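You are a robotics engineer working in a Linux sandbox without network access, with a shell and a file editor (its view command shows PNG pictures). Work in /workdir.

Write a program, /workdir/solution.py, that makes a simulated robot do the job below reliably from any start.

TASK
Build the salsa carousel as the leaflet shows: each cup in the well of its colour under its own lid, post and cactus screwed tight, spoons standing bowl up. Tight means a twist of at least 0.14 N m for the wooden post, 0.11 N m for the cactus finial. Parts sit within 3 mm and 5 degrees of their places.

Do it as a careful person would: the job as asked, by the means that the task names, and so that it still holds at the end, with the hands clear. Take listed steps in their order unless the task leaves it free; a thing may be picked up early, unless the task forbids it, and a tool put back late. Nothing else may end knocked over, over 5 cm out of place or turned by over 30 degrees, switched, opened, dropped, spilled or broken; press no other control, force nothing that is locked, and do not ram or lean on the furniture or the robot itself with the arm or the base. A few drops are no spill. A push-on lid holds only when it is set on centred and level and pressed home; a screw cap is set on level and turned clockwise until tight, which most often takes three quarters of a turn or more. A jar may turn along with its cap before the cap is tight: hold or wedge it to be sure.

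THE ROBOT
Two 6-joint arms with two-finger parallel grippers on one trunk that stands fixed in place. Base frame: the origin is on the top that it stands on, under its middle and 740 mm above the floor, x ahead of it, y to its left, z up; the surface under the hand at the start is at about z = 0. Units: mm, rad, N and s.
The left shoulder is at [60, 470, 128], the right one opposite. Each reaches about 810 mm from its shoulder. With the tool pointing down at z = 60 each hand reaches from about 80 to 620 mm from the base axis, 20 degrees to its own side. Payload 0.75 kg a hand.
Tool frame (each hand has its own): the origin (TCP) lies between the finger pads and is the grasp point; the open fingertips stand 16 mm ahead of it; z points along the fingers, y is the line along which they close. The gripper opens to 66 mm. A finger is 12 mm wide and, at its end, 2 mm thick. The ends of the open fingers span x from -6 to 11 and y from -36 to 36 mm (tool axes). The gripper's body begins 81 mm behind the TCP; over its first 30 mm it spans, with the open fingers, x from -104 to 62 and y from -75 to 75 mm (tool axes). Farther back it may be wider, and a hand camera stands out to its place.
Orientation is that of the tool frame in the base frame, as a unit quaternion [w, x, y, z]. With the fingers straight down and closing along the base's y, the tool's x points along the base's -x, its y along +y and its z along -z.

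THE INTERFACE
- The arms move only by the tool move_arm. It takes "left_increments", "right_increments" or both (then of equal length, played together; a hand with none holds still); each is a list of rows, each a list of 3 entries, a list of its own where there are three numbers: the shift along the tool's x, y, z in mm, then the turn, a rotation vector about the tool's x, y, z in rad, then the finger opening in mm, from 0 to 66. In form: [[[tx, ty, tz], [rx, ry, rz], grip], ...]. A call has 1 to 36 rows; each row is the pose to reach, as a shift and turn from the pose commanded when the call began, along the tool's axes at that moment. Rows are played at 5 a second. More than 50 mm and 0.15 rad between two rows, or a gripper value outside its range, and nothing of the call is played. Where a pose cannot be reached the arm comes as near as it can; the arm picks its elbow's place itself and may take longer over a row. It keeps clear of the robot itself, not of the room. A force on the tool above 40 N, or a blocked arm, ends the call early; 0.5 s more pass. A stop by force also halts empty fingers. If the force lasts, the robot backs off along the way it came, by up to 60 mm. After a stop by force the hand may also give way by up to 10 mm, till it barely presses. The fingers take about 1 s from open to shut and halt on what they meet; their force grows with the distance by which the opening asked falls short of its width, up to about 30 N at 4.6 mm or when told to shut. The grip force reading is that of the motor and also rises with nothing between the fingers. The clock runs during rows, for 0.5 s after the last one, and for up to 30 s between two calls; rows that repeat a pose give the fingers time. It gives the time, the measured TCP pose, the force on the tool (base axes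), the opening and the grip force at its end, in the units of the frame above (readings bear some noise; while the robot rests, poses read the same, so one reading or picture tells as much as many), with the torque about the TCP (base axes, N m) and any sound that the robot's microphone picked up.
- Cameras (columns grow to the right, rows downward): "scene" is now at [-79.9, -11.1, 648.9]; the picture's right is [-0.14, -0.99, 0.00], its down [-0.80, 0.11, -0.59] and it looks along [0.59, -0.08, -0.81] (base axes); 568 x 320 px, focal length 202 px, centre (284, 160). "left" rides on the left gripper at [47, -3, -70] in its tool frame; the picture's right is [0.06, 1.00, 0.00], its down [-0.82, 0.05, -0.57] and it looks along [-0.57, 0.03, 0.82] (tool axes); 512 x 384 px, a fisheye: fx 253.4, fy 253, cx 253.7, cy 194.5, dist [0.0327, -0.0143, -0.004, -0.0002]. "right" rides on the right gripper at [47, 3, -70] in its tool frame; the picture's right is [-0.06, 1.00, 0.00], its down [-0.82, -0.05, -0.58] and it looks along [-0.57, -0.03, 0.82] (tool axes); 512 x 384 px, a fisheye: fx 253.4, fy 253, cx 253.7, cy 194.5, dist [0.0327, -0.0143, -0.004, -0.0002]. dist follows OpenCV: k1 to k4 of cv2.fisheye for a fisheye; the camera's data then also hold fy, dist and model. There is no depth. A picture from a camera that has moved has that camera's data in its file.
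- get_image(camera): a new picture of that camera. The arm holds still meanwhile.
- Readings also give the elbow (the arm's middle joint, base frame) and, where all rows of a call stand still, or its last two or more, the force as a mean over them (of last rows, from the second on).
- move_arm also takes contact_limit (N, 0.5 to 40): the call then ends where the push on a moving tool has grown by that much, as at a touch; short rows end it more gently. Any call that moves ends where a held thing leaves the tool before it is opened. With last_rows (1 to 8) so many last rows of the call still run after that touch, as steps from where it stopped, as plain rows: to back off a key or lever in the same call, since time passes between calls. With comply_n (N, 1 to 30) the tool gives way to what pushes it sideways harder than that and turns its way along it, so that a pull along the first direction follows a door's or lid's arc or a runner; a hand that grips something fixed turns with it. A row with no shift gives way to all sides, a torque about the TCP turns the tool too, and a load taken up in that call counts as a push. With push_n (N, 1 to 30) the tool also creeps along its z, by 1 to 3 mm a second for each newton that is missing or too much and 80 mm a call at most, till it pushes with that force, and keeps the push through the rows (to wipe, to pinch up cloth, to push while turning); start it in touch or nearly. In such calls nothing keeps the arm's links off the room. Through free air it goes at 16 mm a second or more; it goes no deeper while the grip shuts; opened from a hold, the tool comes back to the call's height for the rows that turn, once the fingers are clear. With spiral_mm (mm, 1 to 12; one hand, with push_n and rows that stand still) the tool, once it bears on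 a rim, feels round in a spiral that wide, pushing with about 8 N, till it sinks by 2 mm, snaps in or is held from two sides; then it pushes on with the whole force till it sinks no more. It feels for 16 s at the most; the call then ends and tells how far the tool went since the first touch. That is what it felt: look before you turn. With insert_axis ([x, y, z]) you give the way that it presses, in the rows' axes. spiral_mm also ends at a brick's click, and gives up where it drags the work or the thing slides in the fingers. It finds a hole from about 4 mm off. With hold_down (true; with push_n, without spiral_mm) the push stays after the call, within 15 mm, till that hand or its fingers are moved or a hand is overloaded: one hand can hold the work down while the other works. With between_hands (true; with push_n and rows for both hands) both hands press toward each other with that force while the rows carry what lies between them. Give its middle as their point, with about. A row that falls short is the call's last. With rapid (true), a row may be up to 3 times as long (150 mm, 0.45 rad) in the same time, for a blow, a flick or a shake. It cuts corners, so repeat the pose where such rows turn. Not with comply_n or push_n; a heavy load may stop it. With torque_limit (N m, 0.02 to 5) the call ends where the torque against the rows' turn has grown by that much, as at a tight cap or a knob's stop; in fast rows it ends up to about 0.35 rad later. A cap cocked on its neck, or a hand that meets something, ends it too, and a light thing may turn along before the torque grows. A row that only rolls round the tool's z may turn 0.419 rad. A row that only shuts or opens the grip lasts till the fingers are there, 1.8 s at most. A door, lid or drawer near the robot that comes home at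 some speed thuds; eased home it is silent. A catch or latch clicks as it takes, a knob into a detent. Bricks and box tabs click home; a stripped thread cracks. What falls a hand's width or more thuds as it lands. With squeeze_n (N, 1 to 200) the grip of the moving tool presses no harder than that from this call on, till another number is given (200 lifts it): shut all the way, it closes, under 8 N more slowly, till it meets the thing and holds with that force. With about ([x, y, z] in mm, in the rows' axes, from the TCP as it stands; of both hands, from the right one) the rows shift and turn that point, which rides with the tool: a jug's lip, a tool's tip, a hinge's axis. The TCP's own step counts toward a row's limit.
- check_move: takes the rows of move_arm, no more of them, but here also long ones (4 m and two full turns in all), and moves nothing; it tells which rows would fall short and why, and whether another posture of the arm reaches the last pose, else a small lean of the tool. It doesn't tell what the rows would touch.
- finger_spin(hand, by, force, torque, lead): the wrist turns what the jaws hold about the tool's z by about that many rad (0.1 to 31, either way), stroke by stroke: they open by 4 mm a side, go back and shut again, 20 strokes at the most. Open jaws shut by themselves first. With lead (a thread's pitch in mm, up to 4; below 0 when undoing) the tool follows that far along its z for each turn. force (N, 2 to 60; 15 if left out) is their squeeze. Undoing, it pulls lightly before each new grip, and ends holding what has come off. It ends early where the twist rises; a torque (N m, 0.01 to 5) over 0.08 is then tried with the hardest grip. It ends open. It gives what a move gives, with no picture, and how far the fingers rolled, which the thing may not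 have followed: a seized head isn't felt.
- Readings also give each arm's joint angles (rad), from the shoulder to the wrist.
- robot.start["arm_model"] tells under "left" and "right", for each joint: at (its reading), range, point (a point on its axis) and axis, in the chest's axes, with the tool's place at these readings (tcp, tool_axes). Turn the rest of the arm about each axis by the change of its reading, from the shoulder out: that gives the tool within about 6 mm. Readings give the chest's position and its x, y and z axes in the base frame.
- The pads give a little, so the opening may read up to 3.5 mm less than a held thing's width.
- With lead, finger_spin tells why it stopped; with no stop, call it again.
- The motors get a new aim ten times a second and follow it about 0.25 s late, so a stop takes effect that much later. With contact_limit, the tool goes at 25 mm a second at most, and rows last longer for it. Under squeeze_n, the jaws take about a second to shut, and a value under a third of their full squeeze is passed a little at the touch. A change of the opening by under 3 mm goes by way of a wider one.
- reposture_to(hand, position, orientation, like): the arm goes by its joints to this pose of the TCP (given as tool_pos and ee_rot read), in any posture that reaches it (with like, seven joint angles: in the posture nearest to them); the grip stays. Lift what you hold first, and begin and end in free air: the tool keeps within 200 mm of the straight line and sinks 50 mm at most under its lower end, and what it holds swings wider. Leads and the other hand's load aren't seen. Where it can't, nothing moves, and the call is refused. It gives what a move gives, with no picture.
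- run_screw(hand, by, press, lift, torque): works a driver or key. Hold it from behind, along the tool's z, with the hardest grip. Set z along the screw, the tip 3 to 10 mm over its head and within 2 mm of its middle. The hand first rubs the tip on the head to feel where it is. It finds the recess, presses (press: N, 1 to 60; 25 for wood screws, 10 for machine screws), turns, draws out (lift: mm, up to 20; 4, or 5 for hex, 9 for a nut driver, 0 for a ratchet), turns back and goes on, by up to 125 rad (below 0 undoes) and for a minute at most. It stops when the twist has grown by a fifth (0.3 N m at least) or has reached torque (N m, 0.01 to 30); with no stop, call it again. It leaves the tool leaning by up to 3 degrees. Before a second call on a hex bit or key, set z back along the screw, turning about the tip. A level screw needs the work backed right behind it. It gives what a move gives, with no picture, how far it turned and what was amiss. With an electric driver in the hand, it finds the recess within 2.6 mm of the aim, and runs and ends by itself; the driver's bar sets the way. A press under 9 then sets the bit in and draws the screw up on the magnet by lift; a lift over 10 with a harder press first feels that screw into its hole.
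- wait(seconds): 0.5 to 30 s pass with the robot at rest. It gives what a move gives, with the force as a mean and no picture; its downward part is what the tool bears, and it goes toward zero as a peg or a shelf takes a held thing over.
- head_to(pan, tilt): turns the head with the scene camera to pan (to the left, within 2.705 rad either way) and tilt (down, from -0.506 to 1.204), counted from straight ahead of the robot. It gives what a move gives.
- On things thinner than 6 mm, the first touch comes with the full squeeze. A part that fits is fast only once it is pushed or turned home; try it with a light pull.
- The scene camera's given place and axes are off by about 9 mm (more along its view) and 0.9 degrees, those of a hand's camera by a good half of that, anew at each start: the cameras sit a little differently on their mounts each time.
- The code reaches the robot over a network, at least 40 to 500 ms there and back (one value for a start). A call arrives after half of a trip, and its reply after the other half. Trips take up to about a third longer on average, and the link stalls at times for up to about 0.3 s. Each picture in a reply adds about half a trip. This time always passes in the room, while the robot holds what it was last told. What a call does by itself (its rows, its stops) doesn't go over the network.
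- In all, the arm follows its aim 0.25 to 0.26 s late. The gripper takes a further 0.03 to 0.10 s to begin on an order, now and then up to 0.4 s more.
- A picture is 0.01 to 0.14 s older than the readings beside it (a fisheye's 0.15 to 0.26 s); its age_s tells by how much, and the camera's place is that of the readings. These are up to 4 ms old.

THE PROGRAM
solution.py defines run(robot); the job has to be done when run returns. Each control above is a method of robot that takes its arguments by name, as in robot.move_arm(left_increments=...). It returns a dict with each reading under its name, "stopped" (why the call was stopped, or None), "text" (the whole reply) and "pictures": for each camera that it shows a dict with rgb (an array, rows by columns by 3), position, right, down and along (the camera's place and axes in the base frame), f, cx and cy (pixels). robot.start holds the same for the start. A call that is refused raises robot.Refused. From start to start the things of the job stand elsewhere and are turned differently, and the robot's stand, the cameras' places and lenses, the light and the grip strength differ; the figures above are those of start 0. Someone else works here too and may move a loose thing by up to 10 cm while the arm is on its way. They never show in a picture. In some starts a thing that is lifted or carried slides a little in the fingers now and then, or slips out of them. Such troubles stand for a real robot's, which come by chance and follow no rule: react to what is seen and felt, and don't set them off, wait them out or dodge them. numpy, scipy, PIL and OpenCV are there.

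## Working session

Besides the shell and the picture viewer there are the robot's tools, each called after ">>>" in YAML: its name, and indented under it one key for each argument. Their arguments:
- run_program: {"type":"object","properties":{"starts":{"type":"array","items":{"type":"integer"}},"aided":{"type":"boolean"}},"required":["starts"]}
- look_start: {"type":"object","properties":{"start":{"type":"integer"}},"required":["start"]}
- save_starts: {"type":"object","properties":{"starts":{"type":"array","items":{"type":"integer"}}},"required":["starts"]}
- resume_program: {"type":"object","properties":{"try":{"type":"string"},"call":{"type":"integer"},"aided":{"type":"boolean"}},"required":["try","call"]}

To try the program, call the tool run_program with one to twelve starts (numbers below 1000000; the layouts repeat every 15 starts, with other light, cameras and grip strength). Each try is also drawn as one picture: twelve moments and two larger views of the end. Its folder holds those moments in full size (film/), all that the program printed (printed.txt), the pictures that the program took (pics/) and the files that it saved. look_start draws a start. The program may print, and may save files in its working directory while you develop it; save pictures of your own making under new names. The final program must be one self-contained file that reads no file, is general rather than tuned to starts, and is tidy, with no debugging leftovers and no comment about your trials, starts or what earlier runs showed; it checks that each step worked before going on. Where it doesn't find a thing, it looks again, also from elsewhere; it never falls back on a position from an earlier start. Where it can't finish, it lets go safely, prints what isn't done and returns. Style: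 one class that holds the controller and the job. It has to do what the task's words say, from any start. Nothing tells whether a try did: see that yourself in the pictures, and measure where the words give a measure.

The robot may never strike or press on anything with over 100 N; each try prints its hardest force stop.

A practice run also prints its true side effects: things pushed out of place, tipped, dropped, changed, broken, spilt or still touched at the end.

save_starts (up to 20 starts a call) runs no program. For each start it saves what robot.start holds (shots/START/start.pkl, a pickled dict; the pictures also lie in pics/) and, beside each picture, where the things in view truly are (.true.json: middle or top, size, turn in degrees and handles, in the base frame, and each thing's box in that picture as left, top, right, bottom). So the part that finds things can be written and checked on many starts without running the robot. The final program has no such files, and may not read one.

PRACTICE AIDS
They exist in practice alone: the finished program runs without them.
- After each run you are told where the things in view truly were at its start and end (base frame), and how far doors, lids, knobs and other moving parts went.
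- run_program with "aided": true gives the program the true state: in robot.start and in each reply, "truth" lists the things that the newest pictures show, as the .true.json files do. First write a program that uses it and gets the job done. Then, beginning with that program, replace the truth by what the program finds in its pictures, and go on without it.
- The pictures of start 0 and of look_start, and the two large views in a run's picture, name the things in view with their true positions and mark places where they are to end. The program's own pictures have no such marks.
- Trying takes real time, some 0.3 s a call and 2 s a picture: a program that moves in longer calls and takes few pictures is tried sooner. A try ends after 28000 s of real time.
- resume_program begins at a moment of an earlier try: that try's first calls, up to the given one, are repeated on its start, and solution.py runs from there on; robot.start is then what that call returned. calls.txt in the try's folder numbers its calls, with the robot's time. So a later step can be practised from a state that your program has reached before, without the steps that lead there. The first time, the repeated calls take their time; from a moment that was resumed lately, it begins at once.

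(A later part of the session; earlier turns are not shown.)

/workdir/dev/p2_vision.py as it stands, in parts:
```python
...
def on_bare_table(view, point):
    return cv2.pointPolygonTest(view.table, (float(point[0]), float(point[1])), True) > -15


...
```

```bash
cd /workdir/dev; cat p6_move.py
```

```text
    # ----- Moving

    def play(self, arm, path, opening=None, rests=1, free=True, **options):
        """Leads the arm through these joint readings, commanding ahead by what friction holds back.

        After a free move, what the arm falls short by counts as its sag. Otherwise it stays as a push.
        """
        arm.opening = arm.opening if opening is None else min(opening, MAX_OPENING)
        commands = [arm.command]
        for joints in path:
            change = (joints - arm.expected) * (abs(joints - arm.expected) > 0.0004)
            sense = np.where(change, np.sign(change), arm.sense)
            start, end = commands[-1], commands[-1] + change + (sense - arm.sense) * friction_lag(joints)
            count = int(strides(forward(arm.chain, start)[0], forward(arm.chain, end)[0]) / 1.12) + 1
            commands += list(np.linspace(start, end, count + 1)[1:])
            arm.expected, arm.sense = arm.expected + change, sense
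        commands = commands[1:] + commands[-1:] * rests
        while commands:
            origin, rows = inverse(forward(arm.chain, arm.command)[0]), []
            while commands and len(rows) < 36 and (not rows or np.linalg.norm(rows[-1][1]) < 2.8):
                arm.command = commands.pop(0)
                step = origin @ forward(arm.chain, arm.command)[0]
                rows.append([step[:3, 3].tolist(), turn_vector(step[:3, :3]).tolist(), float(arm.opening)])
            reply = self.read(self.robot.move_arm(**{f"{arm.name}_increments": rows}, **options))
            if reply["stopped"] or "out of reach" in reply["text"] or abs(arm.command - arm.joints).max() > 0.12:
                arm.command, arm.expected, arm.sense = arm.joints, arm.joints, np.zeros(6)
                if options:
                    return reply
                raise RuntimeError(f"the {arm.name} arm was stopped: {reply['stopped'] or 'it fell short'}")
        if free:
            arm.expected = arm.joints
        return reply

    def joint_path(self, arm, corners):
        path = []
        for start, end in zip(corners, corners[1:]):
            tools = [forward(arm.chain, joints)[0] for joints in np.linspace(start, end, 7)]
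            length = 6 * max(strides(a, b) for a, b in zip(tools, tools[1:]))
            path += [start + part * (end - start) for part in eased(length)] if length > 1e-6 else []
        return path

    def joints_for(self, arm, tool):
        joints = solve_joints(arm.chain, tool, arm.error)
        if joints is None:
            raise RuntimeError(f"a pose is beyond the {arm.name} arm")
        return joints

    def aimed(self, arm):
        """Where the tool would be if it bore on nothing."""
        return forward(arm.chain, arm.expected, arm.error)[0]

    def slide(self, arm, *targets, step=12.0, **options):
        """Moves the tool along straight lines, by step mm a row."""
        corners = [self.aimed(arm), *targets]
        return self.play(arm, [self.joints_for(arm, twisted(start, part * twist_between(start, end)))
                               for start, end in zip(corners, targets)
                               for part in eased(max(strides(start, end, np.repeat([step, 0.1], 3)), 0.01))], **options)

    def orbit(self, arm, centre, degrees, step, **options):
        """Swings the tool round an upright axis, by step degrees a row."""
        return self.play(arm, [self.joints_for(arm, spin(part * degrees, centre) @ self.aimed(arm))
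                               for part in eased(abs(degrees) / step)], **options)

    def home_in(self, arm, target, tolerance, depth_tolerance):
        """Comes slowly down to the target. Friction holds the joints alike each time, so a second go corrects the first."""
        for _ in range(3):
            miss = twist_between(arm.relative, target)
            if np.linalg.norm(np.r_[miss[:2], 40 * miss[3:]]) < tolerance and abs(miss[2]) < depth_tolerance:
                return
            self.slide(arm, *([pose(6 * UP) @ target] if miss[2] > -5 else []), target, step=3.5)

    def relax(self, arm):
        """Takes back any push on what the hand bears on, so that it stays put when it lets go."""
        arm.expected = arm.expected + arm.sense * friction_lag(arm.joints)
        arm.sense = np.sign(arm.joints - arm.expected)
        self.play(arm, [arm.joints])
        arm.sense = np.zeros(6)

    # ----- Finding room

    def obstacles(self, arm, but=()):
        return [*self.scene(but), *self.stands(), *[limb for other in self.arms if other is not arm
                                                    for limb in self.limbs(other)]]

    def clearance(self, arm, joints, balls, solids):
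        tool, points, _ = forward(arm.chain, joints, arm.error)
        forearm = points[2] + np.linspace(0.4, 1, 5)[:, None] * (points[4] - points[2])
        return (distances(solids, np.vstack([apply(tool, balls[:, :3]), forearm])) - np.r_[balls[:, 3], [35] * 5]).min()

    def raised(self, arm, joints, height):
        """A posture that much higher, drawn in toward the shoulder as far as need be."""
        tool, points, _ = forward(arm.chain, joints, arm.error)
        inward = unit((points[0] - points[4]) * [1, 1, 0])
        postures = (solve_joints(arm.chain, pose(height * UP + pull * inward) @ tool, arm.error, 1)
                    for pull in (0, 20, 45, 80, 120))
        return next((posture for posture in postures if posture is not None), None) if height else joints

    def travel(self, arm, joints, opening=None):
        """Takes the arm, and what it holds, to a posture by the lowest way that is clear.

        Long ways pass above the height of loose things, which may have been moved.
        """
        balls = hand_balls(max(arm.width, opening or 0))
        if arm.held:
            balls = np.vstack([balls, np.pad(apply(arm.held.relative, arm.held.body.points), ((0, 0), (0, 1)))])
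        far = np.linalg.norm((forward(arm.chain, joints, arm.error)[0] - arm.relative)[:2, 3]) > 70
        around, aloft = (make_solids([*self.obstacles(arm, [arm.held]), (TABLE, pose(floor * UP))])
                         for floor in (0, far * (26 if arm.held else 66)))

        def room(start, end, solids, enough):
            least = np.inf
            for posture in [start, *self.joint_path(arm, [start, (start + end) / 2, end]), end]:
                least = min(least, self.clearance(arm, posture, balls, solids))
                if least < enough:
                    break
            return least

        ends = []
        for end in (arm.joints, joints):
            above = [(height, self.raised(arm, end, height)) for height in (0, 20, 45, 75, 115, 165, 230)]
            tightest = min(self.clearance(arm, end, balls, around) - 1.5, 6)
            ends.append([(height, posture) for height, posture in above
                         if posture is not None and room(end, posture, around, tightest) >= tightest])
        best = 4, None
        for (_, first), (_, second) in sorted(product(*ends), key=lambda pair: pair[0][0] + pair[1][0]):
            least = room(first, second, aloft, best[0] + 1)
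            if least >= best[0] + 1:
                best = least, [first, second]
            if least >= TRAVEL_ROOM:
                break
        if best[1] is None:
            raise RuntimeError(f"the {arm.name} arm finds no clear way")
        self.play(arm, self.joint_path(arm, [arm.expected, *best[1], joints]), opening, rests=2)

    def parking(self, arm):
        return self.joints_for(arm, pose((330, arm.chain.points[0][1], 250), DOWN))

    def park(self, but=None):
        for arm in self.arms:
            if arm is not but and abs(self.parking(arm) - arm.joints).max() > 0.15:
                self.travel(arm, self.parking(arm))

    def surroundings(self, arm, near, without=()):
        """The solids that the fingers may come right up to, and those that the hand should keep away from."""
        return (make_solids([(TABLE, np.eye(4)), *[(thing.body, self.place(thing)) for thing in near]]),
                make_solids([*self.scene([*near, *without]), *self.stands()]))

    def posture_cost(self, arm, tools, opening, close, apart):
        """How awkward the worst of these tool poses is; infinite unless all of them are in reach and clear."""
        postures = []
        for tool in tools:
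            postures.append(solve_joints(arm.chain, tool, arm.error, 1))
            if postures[-1] is None or abs(postures[-1][5]) > 2.9:
                return np.inf
        cost, balls = 0.0, hand_balls(opening)
        for joints in postures:
            room = self.clearance(arm, joints, balls, apart)
            if room < 2.5 or self.clearance(arm, joints, balls, close) < 0.3:
                return np.inf
            cost = max(cost, 12 / room + 8 * max(0.65 - joints[2], 0) + 0.3 * abs(joints[5]) + 0.5 * abs(joints[3]))
        return cost

    def hover(self, point, distance):
        """Aims a hand at a point from about this far, or further. Gives the arm, or None."""
        best = np.inf, None, None
        for arm in self.arms:
            solids, stretch = self.surroundings(arm, []), np.linalg.norm(arm.chain.points[0] - point) / 200
            for tilt, further in product((0, 20, -20, 40, -40, 55), (0, 50, 110)):
                cost = stretch + abs(tilt) / 20 + further / 50
                for azimuth in ROUND[::2] if cost < best[0] else ():
                    tool = pose(point) @ grasp_pose(grip(0, 0, (), pad=(distance + further) * UP), azimuth, tilt)
                    total = cost + self.posture_cost(arm, [tool], MAX_OPENING, *solids)
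                    if total < best[0] and tool[2, 3] > 100:
                        best = total, arm, tool
        _, arm, tool = best
        if arm:
            self.park(but=arm)
            self.travel(arm, self.joints_for(arm, tool), MAX_OPENING)
        return arm
```

```bash
cd /workdir/dev; cat p7_job.py
```

```text
    # ----- Knowing where things are

    def middle(self, thing):
        return apply(self.place(thing), thing.body.middle)

    def lose(self, thing):
        thing.refuted.append(self.place(thing))
        thing.found = thing.confirmed = False
        thing.seat = None

    def spot(self, arm, thing):
        """Looks for a thing at its known place and, failing that, wherever else the hand's camera sees.

        If what carries it does not show either, it is that which has been moved.
        """
        if self.look(arm, thing.marker):
            return True
        root = self.lineage(thing)[-1]
        lost = thing if root is thing or (root.marker is not thing and self.observe(arm.view, root.marker, 5.0)) else root
        self.lose(lost)
        if self.search(arm.view, lost) and not self.observe(arm.view, lost.marker):
            self.lose(lost)
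        return lost.found

    def visit(self, thing):
        """Has a close look at a thing, and another if it turns out to be elsewhere."""
        for _ in range(3):
            point = self.middle(thing)
            arm = self.hover(point, 150)
            if arm is None:
                self.lose(thing)
            if arm is None or not self.spot(arm, thing):
                return False
            if np.linalg.norm(self.middle(thing) - point) < 50:
                break
        return True

    def search_views(self, last):
        """Pictures of the table: by hand where a thing was last, by the head, and by hand all over."""
        grid = sorted((np.array([x, y, 0]) for x in (120, 300, 480) for y in range(-500, 501, 200)),
                      key=lambda point: np.linalg.norm(point - last))
        for number, point in enumerate([last * [1, 1, 0], *grid]):
            arm = self.hover(point, 210)
            if arm:
                yield self.photograph(arm)
            for pan, tilt in HEAD_ANGLES if number == 0 else ():
                self.park()
                self.read(self.robot.head_to(pan=pan, tilt=tilt))
                yield self.photograph()

    def find_lost(self):
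        for thing in self.things.values():
            if not thing.found:
                if not any(self.search(view, thing, least=0.35) and self.visit(thing)
                           for view in self.search_views(self.middle(thing))):
                    thing.refuted.clear()
                    raise RuntimeError(f"the {thing.name} cannot be found")

    def tour(self):
        """Has a close look at every thing, which also teaches how the arms err."""
        for thing in self.things.values():
            if thing.found and not thing.marker.confirmed and thing.name != "leaflet":
                self.visit(thing)
        self.find_lost()

    # ----- Choosing grasps

    def best_grasp(self, thing, families, sequel):
        """The arm and grasp that take a thing most easily, counting the cost of the sequel. None if none does."""
        where, best = self.place(thing), SimpleNamespace(cost=np.inf)
        solids = {arm.name: self.surroundings(arm, self.lineage(thing)) for arm in self.arms}
        options = [(abs(tilt) / 15 + self.dice.uniform(0, 1.5 * self.setbacks), arm, family, tilt, azimuth)
                   for arm in self.arms for family in families for tilt in family.tilts for azimuth in family.azimuths]
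        for cost, arm, family, tilt, azimuth in sorted(options, key=lambda option: option[0]):
            if cost + 0.5 >= best.cost:
                break
            grasp = grasp_pose(family, azimuth, tilt)
            cost += 10 * abs((where @ grasp)[2, 1]) + self.posture_cost(
                arm, approach(where @ grasp, family.way, 30 * (families is thing.grips)), family.opening, *solids[arm.name])
            if cost < best.cost:
                cost += sequel(arm, family, grasp)
            if cost < best.cost:
                best = SimpleNamespace(cost=cost, arm=arm, family=family, grasp=grasp, thing=thing)
        return best if best.cost < np.inf else None

    def seating(self, thing, host, seat):
        """A function that tells, for a grasp, the cost and the best spin of the thing in this seat."""
        goal = self.place(host) @ seat
        solids = {arm.name: self.surroundings(arm, self.lineage(host), [thing]) for arm in self.arms}
        entry, known = thing.entry if host else 0, {}

        def judge(arm, family, grasp):
            costs = []
            for degrees in thing.spins:
                tool = goal @ spin(degrees) @ grasp
                key = arm.name, *(tool.round(2) + 0).flat
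                if key not in known:
                    known[key] = self.posture_cost(arm, approach(tool, family.way, entry + 22), family.width + 10,
                                                   *solids[arm.name])
                costs.append((known[key], degrees))
            return min(costs)

        return judge

    def plan_transfer(self, thing, host, seat):
        judge = self.seating(thing, host, seat)
        return self.best_grasp(thing, thing.grips, lambda *grasp: judge(*grasp)[0])

    def plan_sweep(self, thing, families, motions):
        """Plans a grasp with which the thing, and all on it, can be taken through these motions."""
        moving = [other for other in self.things.values() if thing in self.lineage(other)]
        solids = {arm.name: self.surroundings(arm, [], moving + self.lineage(thing)) for arm in self.arms}

        def sequel(arm, family, grasp):
            tools = [motion @ self.place(thing) @ grasp for motion in motions]
            return self.posture_cost(arm, tools[:-1] + approach(tools[-1], family.way), family.opening, *solids[arm.name])

        return self.best_grasp(thing, families, sequel)

    # ----- Taking hold and letting go

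    def reach_for(self, plan):
        """Brings the open fingers round a thing, looking on the way."""
        arm, thing, way = plan.arm, plan.thing, plan.family.way
        self.park(but=arm)
        planned = self.place(thing) @ plan.grasp
        self.travel(arm, self.joints_for(arm, planned @ pose(way[0])), plan.family.opening)
        for number in range(5):
            if not self.spot(arm, thing) or strides(planned, self.place(thing) @ plan.grasp, np.repeat([15, 0.3], 3)) > 1:
                raise RuntimeError(f"the {thing.name} is not where it was")
            target, arm.family = self.place(thing) @ plan.grasp, plan.family
            if number == 0:
                self.slide(arm, target @ pose(way[1]))
            elif strides(arm.relative, target, np.repeat([1.3, 0.03], 3)) < 1:
                return
            else:
                self.home_in(arm, target, 0.9, 0.9)
        if strides(arm.relative, target, np.repeat([3, 0.06], 3)) > 1:
            raise RuntimeError(f"the fingers do not get round the {thing.name}")

    def close_on(self, plan):
        self.play(plan.arm, [], 0, rests=2)
        if not -4.5 < plan.arm.width - plan.family.width < 2.5:
            self.loosen(plan.thing, 5 * ON_TABLE)
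            raise RuntimeError(f"the fingers did not close on the {plan.thing.name}")

    def pick(self, plan):
        arm, thing = plan.arm, plan.thing
        self.reach_for(plan)
        self.close_on(plan)
        thing.origin, thing.seat = (thing.parent, thing.relative, plan.grasp), None
        self.attach(thing, arm)
        arm.held = thing
        self.loosen(thing, [1, 1, 0.5, 0.02, 0.03, 0.02], arm.relative @ pose(PAD))
        self.slide(arm, pose(30 * UP) @ arm.relative, step=6)
        self.loosen(arm, [0.3, 0.3, 1, 0.003, 0.003, 0.001])
        self.check_hold(arm)

    def check_hold(self, arm, *others):
        """Measures how the thing lies in the hand. It may have slid or swung between the pads."""
        self.loosen(arm.held, [0.8, 0.2, 0.8, 0.008, 0.03, 0.008], arm.relative @ pose(PAD))
        self.look(arm, arm.held, *others)
        if not arm.held.seen:
            raise RuntimeError(f"the {arm.held.name} is not in the hand as it should be")

    def withdraw(self, arm):
        """Opens the fingers and takes them out the way they came."""
        family, arm.family = arm.family, None
        self.play(arm, [], max(family.width + 10, min(arm.opening, family.opening)), rests=3)
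        self.slide(arm, *[arm.relative @ pose(step) for step in family.way[::-1]])

    def let_go(self, arm, host):
        thing = arm.held
        self.relax(arm)
        self.attach(thing, host)
        self.loosen(thing, ANYWHERE)
        arm.held = None
        self.withdraw(arm)

    # ----- Setting things in their places

    def over(self, arm, host, seat, height):
        """The tool pose that holds its thing this high above a seat."""
        return pose(height * UP) @ self.place(host) @ seat @ inverse(arm.held.relative)

    def offset(self, thing, host, seat):
        """Where a thing is against a seat, and the angle by which it leans."""
        where, goal = self.place(thing), self.place(host) @ seat
        return (where - goal)[:3, 3], np.arccos(min(where[:3, 2] @ goal[:3, 2], 1))

    def lower(self, arm, host, seat):
        """Lowers the held thing toward a seat till it bears on something. Gives the height left."""
        height = self.offset(arm.held, host, seat)[0][2]
        while True:
            height = max(height - 10, -3)
            self.slide(arm, self.over(arm, host, seat, height), step=3, free=False)
            left = self.offset(arm.held, host, seat)[0][2]
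            if left - height > 4.5 or height == -3:
                return left

    def insert(self, arm, host, seat):
        """Lines the held thing up over a seat and lowers it in; if it catches, lines it up anew."""
        thing, entry = arm.held, arm.held.entry if host else 0
        cost, degrees = self.seating(thing, host, seat)(arm, arm.family, inverse(thing.relative))
        if cost == np.inf:
            raise RuntimeError(f"the {thing.name} has swung too far in the hand")
        seat, marker = seat @ spin(degrees), [] if host is None else [self.lineage(host)[-1].marker]
        self.travel(arm, self.joints_for(arm, self.over(arm, host, seat, entry + 22)))
        for _ in range(3):
            self.check_hold(arm, *marker)
            if marker and not marker[0].seen and thing.name != "turntable":
                self.lose(self.lineage(host)[-1])
                raise RuntimeError(f"the {marker[0].name} is not where it was")
            self.slide(arm, self.over(arm, host, seat, entry + 12), step=4)
            self.check_hold(arm)
            self.home_in(arm, self.over(arm, host, seat, entry + 3), 0.8, 2)
            if self.lower(arm, host, seat) < 2.5 + 8 * (thing.twist > 0):
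                return
            self.slide(arm, self.over(arm, host, seat, entry + 22), step=6)
        raise RuntimeError(f"the {thing.name} does not go into its place")

    def sits(self, thing, seat):
        shift, lean = self.offset(thing, self.things[thing.host], seat)
        return np.hypot(*shift[:2]) < 2.7 and -3 < shift[2] < 2.5 + 8 * (thing.twist > 0) and lean < 0.075

    def confirm(self, arm, thing, seat):
        self.loosen(self.things["foot"], 0.7 * ON_TABLE)
        self.loosen(self.things["turntable"], [0, 0, 0, 0, 0, 0.015])
        if not self.spot(arm, thing) or not self.sits(thing, seat):
            raise RuntimeError(f"the {thing.name} does not sit in its place")
        thing.seat = seat
        upright = pose(seat[:3, 3], align(thing.relative[:3, 2], UP) @ thing.relative[:3, :3])
        lateral = 1.5 if thing.host.endswith(("cup", "turntable")) else 0.4
        self.tie(thing, self.things[thing.host], upright,
                 np.diag([1 / lateral, 1 / lateral, 0 if thing.twist else 1 / 0.3, 1 / 0.01, 1 / 0.01, 0]) ** 2)
        if thing.name == "turntable":
            thing.parent.marker = thing

    def put_back(self, arm):
        """Sets the held thing down where it was taken from."""
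        host, relative, grasp = arm.held.origin
        seat = pose(relative[:3, 3], (relative @ grasp @ arm.held.relative)[:3, :3])
        self.travel(arm, self.joints_for(arm, self.over(arm, host, seat, 36)))
        self.home_in(arm, self.over(arm, host, seat, 27), 0.8, 2)
        self.lower(arm, host, seat)
        self.let_go(arm, host)

    def set_aside(self, thing, goal=None):
        """Stands a thing on a free spot of the table, from which it can be taken on to a goal."""
        foot = self.place(self.things["foot"])
        solids = make_solids([*self.scene([thing]), *self.stands(), (self.things["turntable"].body, foot)])
        spots = np.array(list(product(range(140, 441, 20), range(-360, 361, 20), [8])), float)
        stretch = np.array([np.linalg.norm(spots - arm.chain.points[0], axis=1) for arm in self.arms])
        strain = (np.abs(stretch - 380) / 6).max(0) if goal else np.linalg.norm(spots - self.middle(thing), axis=1) / 20
        merit, kept = np.minimum(distances(solids, spots), thing.body.bound + 25) - strain / 4, (thing.parent, thing.relative)
        for _ in range(8):
            spot = spots[merit.argmax()]
            merit[np.linalg.norm(spots - spot, axis=1) < 50] = -np.inf
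            seat = pose(spot * [1, 1, 0])
            plan = distances(solids, spot[None])[0] > 38 and self.plan_transfer(thing, None, seat)
            if plan and goal:
                thing.parent, thing.relative = None, seat
                onward = self.plan_transfer(thing, *goal)
                thing.parent, thing.relative = kept
                plan = onward and plan
            if plan:
                self.pick(plan)
                self.insert(plan.arm, None, seat)
                self.let_go(plan.arm, None)
                self.spot(plan.arm, thing)
                return
        raise RuntimeError(f"there is no way to take the {thing.name} on")

    # ----- Moving the carousel

    def clear_site(self, where):
        """Sets aside whatever lies where the turntable will stand over the foot."""
        for thing in self.things.values():
            if thing.grips and thing.parent is None and thing.name != "turntable":
                if np.linalg.norm((apply(self.place(thing), thing.body.points) - where[:3, 3])[:, :2], axis=1).min() < 109:
                    self.set_aside(thing)

    def draw_near(self):
        """Slides the foot a little toward a shoulder if it stands too far off for an upright hand."""
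        foot = self.things["foot"]
        gaps = sorted(((arm.chain.points[0] - self.place(foot)[:3, 3]) * [1, 1, 0] for arm in self.arms), key=np.linalg.norm)
        if np.linalg.norm(gaps[0]) < SCREW_REACH or foot.tight:
            return
        fixed = make_solids(self.scene([thing for thing in self.things.values() if thing.grips or thing is foot]))
        rim = apply(self.place(foot), self.things["turntable"].body.points)
        shifts = [unit(gap) * min(np.linalg.norm(gap) - SCREW_REACH + 8, 43) for gap in gaps]
        shift = max(shifts, key=lambda each: min(distances(fixed, rim + each).min(), 6))
        self.clear_site(pose(shift) @ self.place(foot))
        plan = self.plan_sweep(foot, DRAG_GRIPS, [pose(shift)])
        if plan is None:
            raise RuntimeError("no grasp slides the foot nearer")
        self.reach_for(plan)
        self.close_on(plan)
        self.attach(foot, plan.arm)
        try:
            self.slide(plan.arm, pose(shift) @ plan.arm.relative, step=3, free=False)
            self.relax(plan.arm)
        finally:
            self.put(foot, None, pose(self.place(foot)[:3, 3] * [1, 1, 0]), [3, 3, 0.1, 0.001, 0.001, 0.01])
            foot.tight = True
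        self.withdraw(plan.arm)
        self.spot(plan.arm, foot)

    def bearing(self, thing, seat):
        """By how many degrees the turntable must turn for a seat to face the arm nearest to a thing."""
        centre = self.place(self.things["turntable"])[:3, 3]
        shoulder = min((arm.chain.points[0] for arm in self.arms), key=lambda point: np.linalg.norm(point - self.middle(thing)))
        outward = (self.place(self.things[thing.host]) @ seat)[:3, 3] - centre
        return np.degrees(wrap(heading(shoulder - centre) - heading(outward))) if np.hypot(*outward[:2]) > 30 else 0.0

    def crank(self, degrees):
        """Turns the turntable by up to this much, with a socket between the loosely shut fingers."""
        table = self.things["turntable"]
        centre = self.place(table)[:3, 3]
        for stroke in np.sign(degrees) * np.unique(np.minimum(abs(degrees), (25, 45, 70, 100)))[::-1]:
            plan = self.plan_sweep(table, CRANK_GRIPS, [spin(part * stroke, centre) for part in (0.25, 0.5, 0.75, 1)])
            if plan and (plan.cost < 9 or abs(stroke) <= 25):
                break
        else:
            raise RuntimeError("no grasp turns the turntable")
        self.reach_for(plan)
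        self.play(plan.arm, [], plan.family.width + 2.5, rests=2)
        centre, before = self.place(table)[:3, 3], plan.arm.relative
        try:
            self.orbit(plan.arm, centre, stroke, 4, rests=3)
        finally:
            turned = heading(apply(plan.arm.relative, PAD) - centre) - heading(apply(before, PAD) - centre)
            table.relative = table.relative @ spin(np.degrees(turned))
            self.loosen(table, [0.3, 0.3, 0, 0.002, 0.002, 0.03])
        self.withdraw(plan.arm)
        self.spot(plan.arm, table)

    # ----- The job

    def seat_for(self, thing):
        taken = [other.seat for other in self.things.values() if other.host == thing.host and other is not thing]
        return min((seat for seat in thing.seats if not any(seat is other for other in taken)),
                   key=lambda seat: abs(self.bearing(thing, seat)))

    def fit(self, thing):
        """Takes a thing to its place, first turning the turntable or changing the grasp if need be."""
        host, seat = self.things[thing.host], self.seat_for(thing)
        for _ in range(7):
            plan = self.plan_transfer(thing, host, seat)
            easy = plan and plan.cost < 6 + abs(thing.grips[0].tilts[0]) / 15
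            if not easy and abs(self.bearing(thing, seat)) > 20:
                self.crank(self.bearing(thing, seat))
            elif plan is None:
                self.set_aside(thing, (host, seat))
            else:
                self.pick(plan)
                self.insert(plan.arm, host, seat)
                self.let_go(plan.arm, host)
                return self.confirm(plan.arm, thing, seat)
        raise RuntimeError(f"no grasp takes the {thing.name} to its place")

    def recover(self):
        """Puts back whatever is held and takes the hands out of the way."""
        for arm in self.arms:
            if arm.held:
                self.play(arm, [], rests=4)
                if arm.width > arm.family.width - 6:
                    self.put_back(arm)
                else:
                    self.attach(arm.held, None)
                    self.lose(arm.held)
                    arm.held = None
            if arm.family:
                self.withdraw(arm)

    def persist(self, step, *arguments):
        """Carries out a step, setting things right and trying again after each setback."""
        for self.setbacks in range(7):
            try:
                self.recover()
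                return step(*arguments)
            except (RuntimeError, self.robot.Refused) as trouble:
                print(f"Setback: {trouble}.")
        raise RuntimeError("too many setbacks")

    def pending(self, stage):
        return [thing for thing in self.things.values() if thing.name.endswith(stage)
                and (thing.seat is None or (thing.twist and not thing.tight))]

    def advance(self, stage):
        """Does one of the things that are left to do at a stage."""
        self.find_lost()
        thing = min(self.pending(stage), key=lambda each: abs(self.bearing(each, self.seat_for(each))))
        if stage == "ring":
            self.draw_near()
        if stage == "turntable":
            self.clear_site(self.place(self.things["foot"]))
        if thing.seat is None:
            self.fit(thing)
        if thing.twist:
            self.tighten(thing)

    def prepare(self):
        for arm in self.arms:
            self.calibrate_camera(arm)
            self.park(but=self.arms[1] if arm is self.arms[0] else None)
        self.survey()
```

```bash
cd /workdir/dev; for f in build.py devwrap.py s1.py lib.py mock.py mk_layouts.py t_survey.py t_replay.py sheet.py; do echo "#### $f"; cat $f; done; ls /workdir /workdir/runs
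```

```text
#### build.py
import glob,sys,os
d=os.path.dirname(os.path.abspath(__file__))
src=''.join(open(f).read() for f in sorted(glob.glob(d+'/p[0-9]_*.py')))
if len(sys.argv)>1 and sys.argv[1]!='final':
    resume=None
    if len(sys.argv)>2: resume=glob.glob(f'/workdir/runs/{sys.argv[2]}*/ck_{int(sys.argv[3]):04d}.pkl')[0]
    src+=open(d+'/devwrap.py').read()+f'RESUME = {resume!r}\n'+open(f'{d}/{sys.argv[1]}.py').read()
compile(src,'solution.py','exec'); open('/workdir/solution.py','w').write(src); print(len(src.split('\n')),'lines')
#### devwrap.py


# ======== DEV ONLY ========
import pickle, time, os, traceback, json
np.set_printoptions(precision=1, suppress=True, linewidth=200)
TRUE = {'turntable': 'wooden turntable', 'foot': 'carousel foot', 'ring': 'glide ring', 'collar': 'brass collar'}
for c in WELL_COLOURS: TRUE[c + ' cup'] = c + ' salsa cup'; TRUE[c + ' lid'] = c + ' cup lid'
DEG = np.array([1, 1, 1, 57.3, 57.3, 57.3])
class Spy:
    def __init__(s, robot, n=0):
        s.robot, s.start, s.Refused, s.n, s.log, s.truth, s.f, s.reply = robot, robot.start, robot.Refused, n, [], {}, open('dev.txt', 'w', 1), None
    def say(s, *a): print(f'[{s.n}]', *a, file=s.f)
    def __getattr__(s, name):
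        def call(**k):
            s.n += 1
            try: r = getattr(s.robot, name)(**k)
            except s.Refused as e: s.say('REFUSED', name, e); raise
            s.log.append((s.n, name, k, {a: ({c: {x: y for x, y in p.items() if x != 'rgb'} for c, p in b.items()} if a == 'pictures' else b) for a, b in r.items()}))
            if name != 'get_image': s.reply = r
            t = r.get('truth')
            if t is not None: s.truth = {x['name']: x for x in (t['things'] if isinstance(t, dict) else t)}
            extra = [l for l in r['text'].split('\n') if not l.startswith(('t:', 'left_', 'right_', 'chest', 'head', 'left joints', 'right joints'))]
            if name != 'get_image' and (extra or r['stopped']): s.say('TEXT', name, r['stopped'], extra)
            return r
        return call
def overlay(b, view, z=1.5):
    im = cv2.resize(np.clip(view.rgb, 0, 255).astype(np.uint8), None, fx=z, fy=z, interpolation=cv2.INTER_CUBIC)
    bl = cv2.resize(view.blind.astype(np.uint8), im.shape[1::-1], interpolation=cv2.INTER_NEAREST) > 0; im[bl, 2] = im[bl, 2] // 2 + 60
    view.pose = b.place(view.camera)
    for t in b.things.values():
        if not t.found or (t.seen is None and view.dist is not None): continue
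        w = b.place(t); e = body_edges(view, t.body, w, b.scene(but=[t])); col = {True: (0, 255, 0), False: (255, 0, 0), None: (255, 0, 255)}[t.seen]
        for u in project(view, apply(w, e.points)): cv2.circle(im, (int(((u[0] + .5) * z - .5) * 16), int(((u[1] + .5) * z - .5) * 16)), 10, col, -1, cv2.LINE_AA, 4)
    return im
class Dev(CarouselBuilder):
    def say(s, *a): s.robot.say(*a)
    def accept(s, node, camera, fit, floor):
        m = twist_between(s.place(node), fit.pose); r = super().accept(node, camera, fit, floor)
        s.notes = getattr(s, 'notes', []) + [f'{node.name}:{fit.share:.2f}/{np.linalg.norm(m[:3]):.1f}/{np.linalg.norm(m[3:])*57:.1f}' + (f'!{r:.0f}' if r > 12 else '')]
        return r
    def look(s, arm, *wanted):
        s.notes = []; r = super().look(arm, *wanted)
        os.makedirs('ov', exist_ok=True); cv2.imwrite(f'ov/{s.robot.n:04d}.jpg', overlay(s, arm.view)[..., ::-1])
        s.robot.log.append((s.robot.n, 'look', arm.name, dict(tool=arm.relative, width=arm.width, camera=s.place(arm.camera), held=arm.held and arm.held.name, things={n: (s.place(t), t.seen) for n, t in s.things.items() if t.found})))
        tr = ''
        for t in wanted:
            x = s.robot.truth.get(TRUE.get(t.name))
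            if x: tr += f" {t.name} err {apply(s.place(t), t.body.middle) - x['centre']} tilt {x['tilt']}/{np.degrees(np.arccos(min(1,s.place(t)[2,2]))):.1f}"
        s.say('look', arm.name, [t.name for t in wanted], r, ' '.join(s.notes), 'FAIL:' + ','.join(n for n, t in s.things.items() if t.seen is False), tr)
        return r
    def play(s, arm, path, opening=None, rests=1, free=True, **o):
        q0, s0 = arm.joints, arm.sense; r = super().play(arm, path, opening, rests, free, **o)
        goal = path[-1] if len(path) else q0
        m = twist_between(forward(arm.chain, goal, arm.error)[0], arm.relative) * DEG
        s.robot.log.append((s.robot.n, 'play', arm.name, dict(q0=q0, s0=s0, goal=goal, q=arm.joints, cmd=arm.command, sense=arm.sense, free=free, held=arm.held and arm.held.name, n=len(path))))
        s.say('  play', arm.name[0], len(path), 'at', arm.relative[:3, 3], 'miss', m, 'w', arm.width, 'F', np.array(r[arm.name + '_force']), 'Tz', r[arm.name + '_wrist_torque'][2], '' if free else 'contact')
        return r
    def plan(s, thing, host, seat):
        t = time.process_time(); p = super().plan(thing, host, seat)
        s.say('PLAN', thing.name, p and (p.arm.name, round(p.cost, 1), round(np.degrees(p.tilt))), 'cpu', round(time.process_time() - t, 1)); return p
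    def lower(s, arm, host, seat):
        r = super().lower(arm, host, seat); o = s.offset(arm.held, host, seat); s.say('LOWERED', arm.held.name, o[0], round(np.degrees(o[1]), 1)); return r
    def confirm(s, arm, thing, host, seat):
        try: return super().confirm(arm, thing, host, seat)
        finally: s.say('CONFIRM', thing.name, thing.seat is not None)
    def offset(s, thing, host, seat):
        r = super().offset(thing, host, seat)
        if thing.parent not in s.arms: s.say('offset', thing.name, r[0], round(np.degrees(r[1]), 1))
        return r
    def checkpoint(s, label):
        d = {k: v for k, v in s.__dict__.items() if k != 'robot'}
        for a in s.arms: a.view = None
        pickle.dump(d, open(f'ck_{s.robot.n:04d}.pkl', 'wb')); s.say('CHECKPOINT', label, 't', s.robot.reply and s.robot.reply['t'], 'cpu', round(time.process_time()), 'wall', round(time.time() - T0))
T0 = time.time()
def dev_start(robot, resume=None):
    if resume is None: return Dev(Spy(robot))
    b = Dev.__new__(Dev); b.__dict__.update(pickle.load(open(resume, 'rb'))); b.robot = Spy(robot, int(resume[-8:-4]))
    fresh = {d['name']: d for d in inventory()}
    for n, t in b.things.items(): t.__dict__.update(fresh[n])
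    return b
def run(robot):
    b = dev_start(robot, RESUME)
    try: script(b)
    except Exception: b.say(traceback.format_exc()); print(traceback.format_exc()[-600:])
    finally: b.checkpoint('end'); pickle.dump(b.robot.log, open('log.pkl', 'wb'))
#### s1.py
def script(b):
    T=b.things; foot=T['foot']
    if RESUME is None: b.prepare(); b.checkpoint('prepared')
    steps=[(T['ring'],foot,pose(12*UP)),(T['turntable'],foot,pose(20*UP)),(T['collar'],foot,pose(54*UP))]
    steps+=[(T[c+' cup'],T['turntable'],pose(w)) for c,w in zip(WELL_COLOURS,WELLS)]
    steps+=[(T[c+' lid'],T[c+' cup'],pose(41.8*UP)) for c in WELL_COLOURS]
    for t,h,s in steps:
        if t.seat is None: b.fit(t,h,s); b.checkpoint(t.name)
#### lib.py
import os,pickle,glob,time,json,sys
os.environ.setdefault('OMP_NUM_THREADS','1'); os.environ.setdefault('OPENBLAS_NUM_THREADS','1')
_d=os.path.dirname(os.path.abspath(__file__))
def source(): return ''.join(open(f).read() for f in sorted(glob.glob(_d+'/p[0-9]_*.py')))
open('/tmp/_all.py','w').write(source())
exec(compile(source(),'/tmp/_all.py','exec'))
from sheet import sheet
np.set_printoptions(precision=2,suppress=True,linewidth=200)
def Rq(q): return Rotation.from_quat([q[1],q[2],q[3],q[0]]).as_matrix()
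def loadlog(run): return pickle.load(open(glob.glob(f'/workdir/runs/{run}*/log.pkl')[0],'rb'))
TRUE={'turntable':'wooden turntable','foot':'carousel foot','ring':'glide ring','collar':'brass collar'}
for c in WELL_COLOURS: TRUE[c+' cup']=c+' salsa cup'; TRUE[c+' lid']=c+' cup lid'
def overlay(b,view,z=1.5):
    im=cv2.resize(np.clip(view.rgb,0,255).astype(np.uint8),None,fx=z,fy=z,interpolation=cv2.INTER_CUBIC)
    bl=cv2.resize(view.blind.astype(np.uint8),im.shape[1::-1],interpolation=cv2.INTER_NEAREST)>0; im[bl]=im[bl]//2+np.array([0,0,60],np.uint8)
    view.pose=b.place(view.camera)
    for t in b.things.values():
        if not t.found: continue
        w=b.place(t); e=body_edges(view,t.body,w,b.scene(but=[t])); col={True:(0,255,0),False:(255,0,0),None:(255,0,255)}[getattr(t,'seen',None)]
        for u in project(view,apply(w,e.points)): cv2.circle(im,(int(((u[0]+.5)*z-.5)*16),int(((u[1]+.5)*z-.5)*16)),12,col,-1,cv2.LINE_AA,4)
    return im
def rundir(run): return glob.glob(f'/workdir/runs/{run}*/')[0]
def pictures(run):
    """(call, camera, picture, last readings) of a dev run."""
    L=loadlog(run); fs=[f for f in sorted(glob.glob(rundir(run)+'pics/*.png'),key=lambda f:int(os.path.basename(f).split('_')[0])) if not os.path.basename(f).startswith('000')]; out=[]; last=None
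    for e in L:
        if e[1]=='get_image':
            c=e[2]['camera']; p=dict(e[3]['pictures'][c]); f=fs[len(out)]; assert c in f; p['file']=f; out.append((e[0],c,p,last))
        elif e[1] in('move_arm','head_to','wait','finger_spin'): last=e[3]
    return out
def loadrgb(p): p=dict(p); p['rgb']=cv2.imread(p['file'])[...,::-1].copy(); return p
#### mock.py
"""Dry run of the planning on the surveyed layouts, with a flawless robot."""
from lib import *
import traceback,io,contextlib
LAY=pickle.load(open('/workdir/dev/layouts.pkl','rb')); ST=pickle.load(open('/workdir/shots/1/start.pkl','rb'))
class Mock(CarouselBuilder):
    def __init__(s,lay):
        super().__init__(SimpleNamespace(start=ST,Refused=KeyError)); s.notes=[]; s.rows=0
        for n,t in s.things.items():
            if t in s.spoons: s.put(t,s.things['rack'],RACK_HOLES[s.spoons.index(t)],np.zeros(6))
            else: s.put(t,None,lay[n],np.zeros(6))
            t.confirmed=True
        for a in s.arms: a.joints=a.expected=a.command=s.parking(a); a.relative=forward(a.chain,a.joints)[0]
    def play(s,arm,path,opening=None,rests=1,free=True,**o):
        if opening is not None: arm.opening=min(opening,66); arm.width=arm.opening or arm.family.width
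        s.rows+=len(path)+rests+2.5
        if len(path):
            assert abs(np.diff([arm.joints,*path],axis=0)).max()<.6,'jump'
            arm.joints=arm.expected=path[-1]; arm.relative=forward(arm.chain,arm.joints)[0]
        return {'stopped':None}
    def look(s,arm,*w):
        for t in w: t.seen=True
        return True
    def tie(s,*a): pass
    def attach(s,n,p): w=s.place(n); n.parent,n.relative=p,inverse(s.place(p))@w
    def relax(s,arm): pass
    def lower(s,arm,host,seat): s.slide(arm,s.over(arm,host,seat,0),step=3); return 0
    def pick(s,p): s.notes.append(f"{p.thing.name.replace(' ','')[:2]+p.thing.name[-3:]}:{p.arm.name[0]}{np.degrees(np.arccos(min(1,-p.grasp[2,2]))):.0f}/{p.cost:.1f}"); super().pick(p)
    def crank(s,d): s.notes.append(f'CRANK{d:.0f}'); super().crank(d)
    def set_aside(s,t,g=None): s.notes.append('ASIDE' if g else 'CLEAR'); super().set_aside(t,g)
    def plan_sweep(s,t,f,m):
        p=super().plan_sweep(t,f,m); s.notes.append('('+(f"{t.name[:4]} {p.arm.name[0]}{np.degrees(np.arccos(min(1,-p.grasp[2,2]))):.0f}/{p.cost:.1f}" if p else 'none')+')'); return p
    def tighten(s,t):
        p=s.plan_sweep(t,t.screw_grips,[spin(-d,s.place(t)[:3,3]) for d in range(30,181,30)])
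        if p is None: raise RuntimeError('no screw grasp')
        s.reach_for(p); s.withdraw(p.arm); t.tight=True
def dry(k,lay):
    b=Mock(lay); t0=time.time(); out=io.StringIO()
    try:
        with contextlib.redirect_stdout(out):
            for st in STAGES:
                while b.pending(st): b.persist(b.advance,st)
        r='OK'
    except RuntimeError as e: r='FAILED'
    except Exception: r=traceback.format_exc()
    print(k,r,round(time.time()-t0),'s cpu',round(b.rows/5),'s;',' '.join(b.notes),sorted(set(out.getvalue().split('\n')[:-1])),flush=True); return b
if __name__=='__main__':
    for k in map(int,sys.argv[1:]): dry(k,LAY[k])
#### mk_layouts.py
from lib import *
class Fake:
    def __init__(s,start,pic,rep): s.start=start; s.pic=pic; s.rep=rep
    def head_to(s,**k): return s.rep
    def get_image(s,camera): return {'pictures':{camera:s.pic}}
out={}
for k in range(15):
    if 2<=k<=13:
        L=loadlog(f'007_start{k+15}'); e={e[1]:e for e in L if e[0]=='pic'}['scene']; f=Fake(L[0][1],e[2],e[3])
    else:
        st=pickle.load(open(f'/workdir/shots/{k}/start.pkl','rb')); f=Fake(st,st['pictures']['scene'],st)
    b=CarouselBuilder(f)
    if k==1: out[k]=pickle.load(open('layouts.pkl','rb'))[1]; continue
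    else: b.survey()
    out[k]={n:b.place(t) for n,t in b.things.items() if t.found}
    if k==5: out[k]['ring']=pose((400,325,0))
    if k==14: out[k]['peg block']=pose((440,440,0),turn_z(1.57))
    print(k,' '.join(f"{n}:{p[0,3]:.0f},{p[1,3]:.0f}"+('L' if p[2,2]<.9 else '') for n,p in out[k].items() if n in('foot','post','cactus','peg block','rack','leaflet','turntable','ring','collar')),[n for n,t in b.things.items() if not t.found])
pickle.dump(out,open('layouts.pkl','wb'))
#### t_survey.py
from lib import *
class Fake:
    def __init__(s,L): s.start=L[0][1]; s.pics={e[1]:e for e in L if e[0]=='pic'}
    def head_to(s,**k): return s.pics['scene'][3]
    def get_image(s,camera): return {'pictures':{camera:s.pics[camera][2]}}
ims=[]
for s in map(int,sys.argv[1:]):
    f=Fake(loadlog(f'007_start{s}')); b=CarouselBuilder(f); t0=time.time(); b.survey()
    e=f.pics['scene'][4]; T={t['name']:t for t in (e['things'] if isinstance(e,dict) else e)}
    def errs(): return ' '.join(f"{n.replace(' ','')[:2]+n[-3:]}:{getattr(t,'score',0):.2f}"+'L'*int(b.place(t)[2,2]<.9)+(f"/{np.linalg.norm(b.place(t)[:2,3]-T[TRUE[n]]['centre'][:2]):.0f}" if TRUE.get(n) in T else f"@{b.place(t)[0,3]:.0f},{b.place(t)[1,3]:.0f}" if n in('post','cactus','leaflet') else '') if t.found else n+':MISSING' for n,t in b.things.items() if t not in b.spoons)
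    print(s,round(time.time()-t0,1),errs()); v=b.photograph(); im=overlay(b,v,1.4); cv2.polylines(im,[(project(v,np.pad(v.table[:,0],((0,0),(0,1))))*1.4).astype(np.int32)],True,(0,160,0),2); ims.append(im)
sheet([cv2.resize(i,None,fx=.66,fy=.66,interpolation=cv2.INTER_AREA) for i in ims],3,'/tmp/s%s.png'%sys.argv[1])
#### t_replay.py
from lib import *
import pickle
run=sys.argv[1]; L=[e for e in loadlog(run) if e[1] not in('play','look')]; P={n:p for n,c,p,l in pictures(run)}
st=pickle.load(open('/workdir/shots/1/start.pkl','rb'))
class Fake:
    start=st; Refused=KeyError; i=0
    def __getattr__(s,name):
        def call(**k):
            e=L[Fake.i]; Fake.i+=1; assert e[1]==name,(e[0],e[1],name); r=dict(e[3])
            if name=='get_image': r['pictures']={k['camera']:loadrgb(P[e[0]])}
            return r
        return call
os.makedirs('/tmp/rp',exist_ok=True); os.chdir('/tmp/rp')
exec(open(_d+'/devwrap.py').read() if False else open('/workdir/dev/devwrap.py').read()); RESUME=None
exec(open('/workdir/dev/s1.py').read())
globals()['run'](Fake())
#### sheet.py
import cv2,numpy as np,sys,glob
def sheet(ims,cols,out='/tmp/a.png',labels=None):
    ims=[np.ascontiguousarray(i) for i in ims]
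    h=max(i.shape[0] for i in ims); w=max(i.shape[1] for i in ims)
    rows=(len(ims)+cols-1)//cols
    W=np.zeros((rows*h,cols*w,3),np.uint8)
    for k,i in enumerate(ims):
        y,x=(k//cols)*h,(k%cols)*w
        W[y:y+i.shape[0],x:x+i.shape[1]]=i
        if labels is not None: cv2.putText(W,str(labels[k]),(x+3,y+14),0,.5,(255,0,255),1)
    cv2.imwrite(out,W[...,::-1])
if __name__=='__main__':
    run=glob.glob(f'/workdir/runs/{sys.argv[1]}*')[0]; fs=sorted(glob.glob(run+'/pics/*.png'))
    a,b,cols,sc=int(sys.argv[2]),int(sys.argv[3]),int(sys.argv[4]),float(sys.argv[5])
    sheet([cv2.resize(cv2.imread(f)[...,::-1],None,fx=sc,fy=sc,interpolation=cv2.INTER_AREA if sc<1 else cv2.INTER_CUBIC) for f in fs[a:b]],cols,labels=[f'{a+i}:'+f.split('/')[-1][:-4] for i,f in enumerate(fs[a:b])])
/workdir:
dev
pics
runs
shots
solution.py
start0

/workdir/runs:
002_start1
003_start0
004_start0
005_start1
006_start5
007_start17
007_start18
007_start19
007_start20
007_start21
007_start22
007_start23
007_start24
007_start25
007_start26
007_start27
007_start28
008_start1
009_start1
```

View /workdir/start0/pics/000_scene.png

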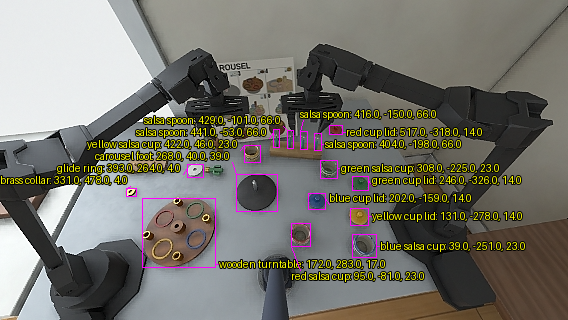

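```bash
cd /workdir/dev; ls ../runs/009_start1 ../runs/007_start17 ../shots ../pics | head -80; python3 t_survey.py 17 18 19 20 21 22
```

```text
../pics:

../runs/007_start17:
calls.txt
film
film.png
log.pkl
pics
printed.txt
solution.py

../runs/009_start1:
calls.txt
ck_0028.pkl
ck_0075.pkl
ck_0121.pkl
ck_0174.pkl
ck_0219.pkl
dev.txt
film
film.png
log.pkl
ov
pics
printed.txt
solution.py

../shots:
0
1
10
11
12
13
14
2
3
4
5
6
7
8
9
17 13.9 tuble:0.93/7 fooot:0.97/5 raack:0.82 peock:0.93 lelet:0.61@498,25 yelid:0.98/1 yecup:0.90/3 bllid:0.95/7 blcup:0.83/8 grlid:0.92/3 grcup:0.84/5 relid:0.97/5 recup:0.89/3 catus:0.87@440,585 poost:0.93@536,416 riing:0.68/7 colar:0.92/7
18 14.9 tuble:0.94/19 fooot:0.97/15 raack:0.76 peock:0.84 lelet:0.67@460,-30 yelid:0.98/10 yecup:0.70/13 bllid:0.97/14 blcup:0.81/14 grlid:0.95/10 grcup:0.81/8 relid:0.97/11 recup:0.60/11 catus:0.76@471,370 poost:0.75@366,453 riing:0.87/16 colar:0.89/21
19 12.5 tuble:0.95/6 fooot:0.97/5 raack:0.84 peock:0.93 lelet:0.72@507,-6 yelid:0.98/9 yecup:0.89/6 bllid:0.97/6 blcup:0.54/7 grlid:0.96/7 grcup:0.84/9 relid:0.98/7 recup:0.89/11 catus:0.88@448,454 poost:0.93@330,404 riing:0.82/7 colar:0.87/7
20 12.7 tuble:0.95/4 fooot:0.97/7 raack:0.84 peock:0.94 lelet:0.68@512,68 yelid:0.98/5 yecup:0.87/5 bllid:0.96/9 blcup:0.87/12 grlid:0.97/7 grcup:0.88/6 relid:0.95/12 recup:0.90/8 catus:0.83@216,572 poost:0.84L@437,326 ring:MISSING colar:0.93/7
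21 9.7 tuble:0.91/3 fooot:0.95/3 raack:0.90 peock:0.93 lelet:0.63@509,44 yelid:0.98/4 yecup:0.89/4 bllid:0.96/4 blcup:0.83/6 grlid:0.95/3 grcup:0.86/6 relid:0.94/3 recup:0.90/5 catus:0.91@465,263 poost:0.96@268,550 riing:0.72/3 colar:0.94/5
22 10.1 tuble:0.95/11 fooot:0.97/12 raack:0.91 peock:0.95 lelet:0.70@496,-40 yelid:0.98/16 yecup:0.91/17 bllid:0.98/13 blcup:0.82/18 grlid:0.98/14 grcup:0.83/16 relid:0.98/12 recup:0.90/12 catus:0.87@503,371 poost:0.94@417,556 riing:0.77/11 colar:0.91/14
```

```bash
cd /workdir/dev; cp layouts.pkl layouts_old.pkl; sed -i 's/True) > -15/True) > -2/' p2_vision.py; python3 mk_layouts.py
```

```text
0 turntable:169,286 foot:268,41 rack:426,-127 peg block:438,450 leaflet:510,62 cactus:380,223L ring:391,267 collar:475,179 ['post']
2 turntable:243,279 foot:260,63 rack:431,-191 peg block:438,455 leaflet:497,25 cactus:442,587 post:537,417 ring:425,174 collar:361,468 []
3 turntable:59,257 foot:194,33 rack:407,-197 peg block:414,401 leaflet:460,-30 cactus:471,370 post:366,453 ring:324,207 collar:253,367 []
4 turntable:119,203 foot:406,2 rack:386,-260 peg block:437,345 leaflet:507,-6 cactus:448,454 post:330,404 ring:261,400 collar:306,258 []
5 turntable:126,260 foot:313,35 rack:371,-231 peg block:441,457 leaflet:512,68 cactus:217,573 post:438,327L collar:252,429 ring:400,325 ['ring']
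6 turntable:281,323 foot:388,77 rack:367,-258 peg block:440,443 leaflet:509,44 cactus:465,263 post:268,550 ring:243,106 collar:323,531 []
7 turntable:242,314 foot:286,53 rack:361,-246 peg block:430,440 leaflet:496,-40 cactus:503,371 post:417,556 ring:254,545 collar:504,475 []
8 turntable:223,201 foot:288,-20 rack:409,-285 peg block:442,351 leaflet:518,-9 cactus:471,147 post:492,376 ring:443,71 collar:241,422 []
9 turntable:112,275 foot:289,-11 rack:395,-307 peg block:438,354 leaflet:496,-25 cactus:395,157 post:460,161 ring:557,293 collar:307,364 []
10 turntable:162,188 foot:277,-49 rack:407,-308 peg block:436,343 leaflet:512,-52 cactus:439,27 post:117,360 ring:453,-35 collar:391,477 []
11 turntable:185,278 foot:380,73 rack:413,-173 peg block:446,453 leaflet:507,107 cactus:376,514 post:420,563 ring:560,393 collar:335,416 []
12 turntable:153,150 foot:273,-63 rack:391,-319 peg block:435,343 leaflet:496,33 cactus:492,424 post:217,363 ring:395,79 collar:347,465 []
13 turntable:263,423 foot:140,131 rack:367,-201 peg block:435,446 leaflet:494,56 cactus:388,571L post:534,435 ring:554,342 collar:392,588 []
14 turntable:264,298 foot:299,32 rack:429,-217 peg block:440,440 leaflet:498,55 cactus:484,417 post:332,528 ring:447,219 collar:190,467 ['red lid']
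```

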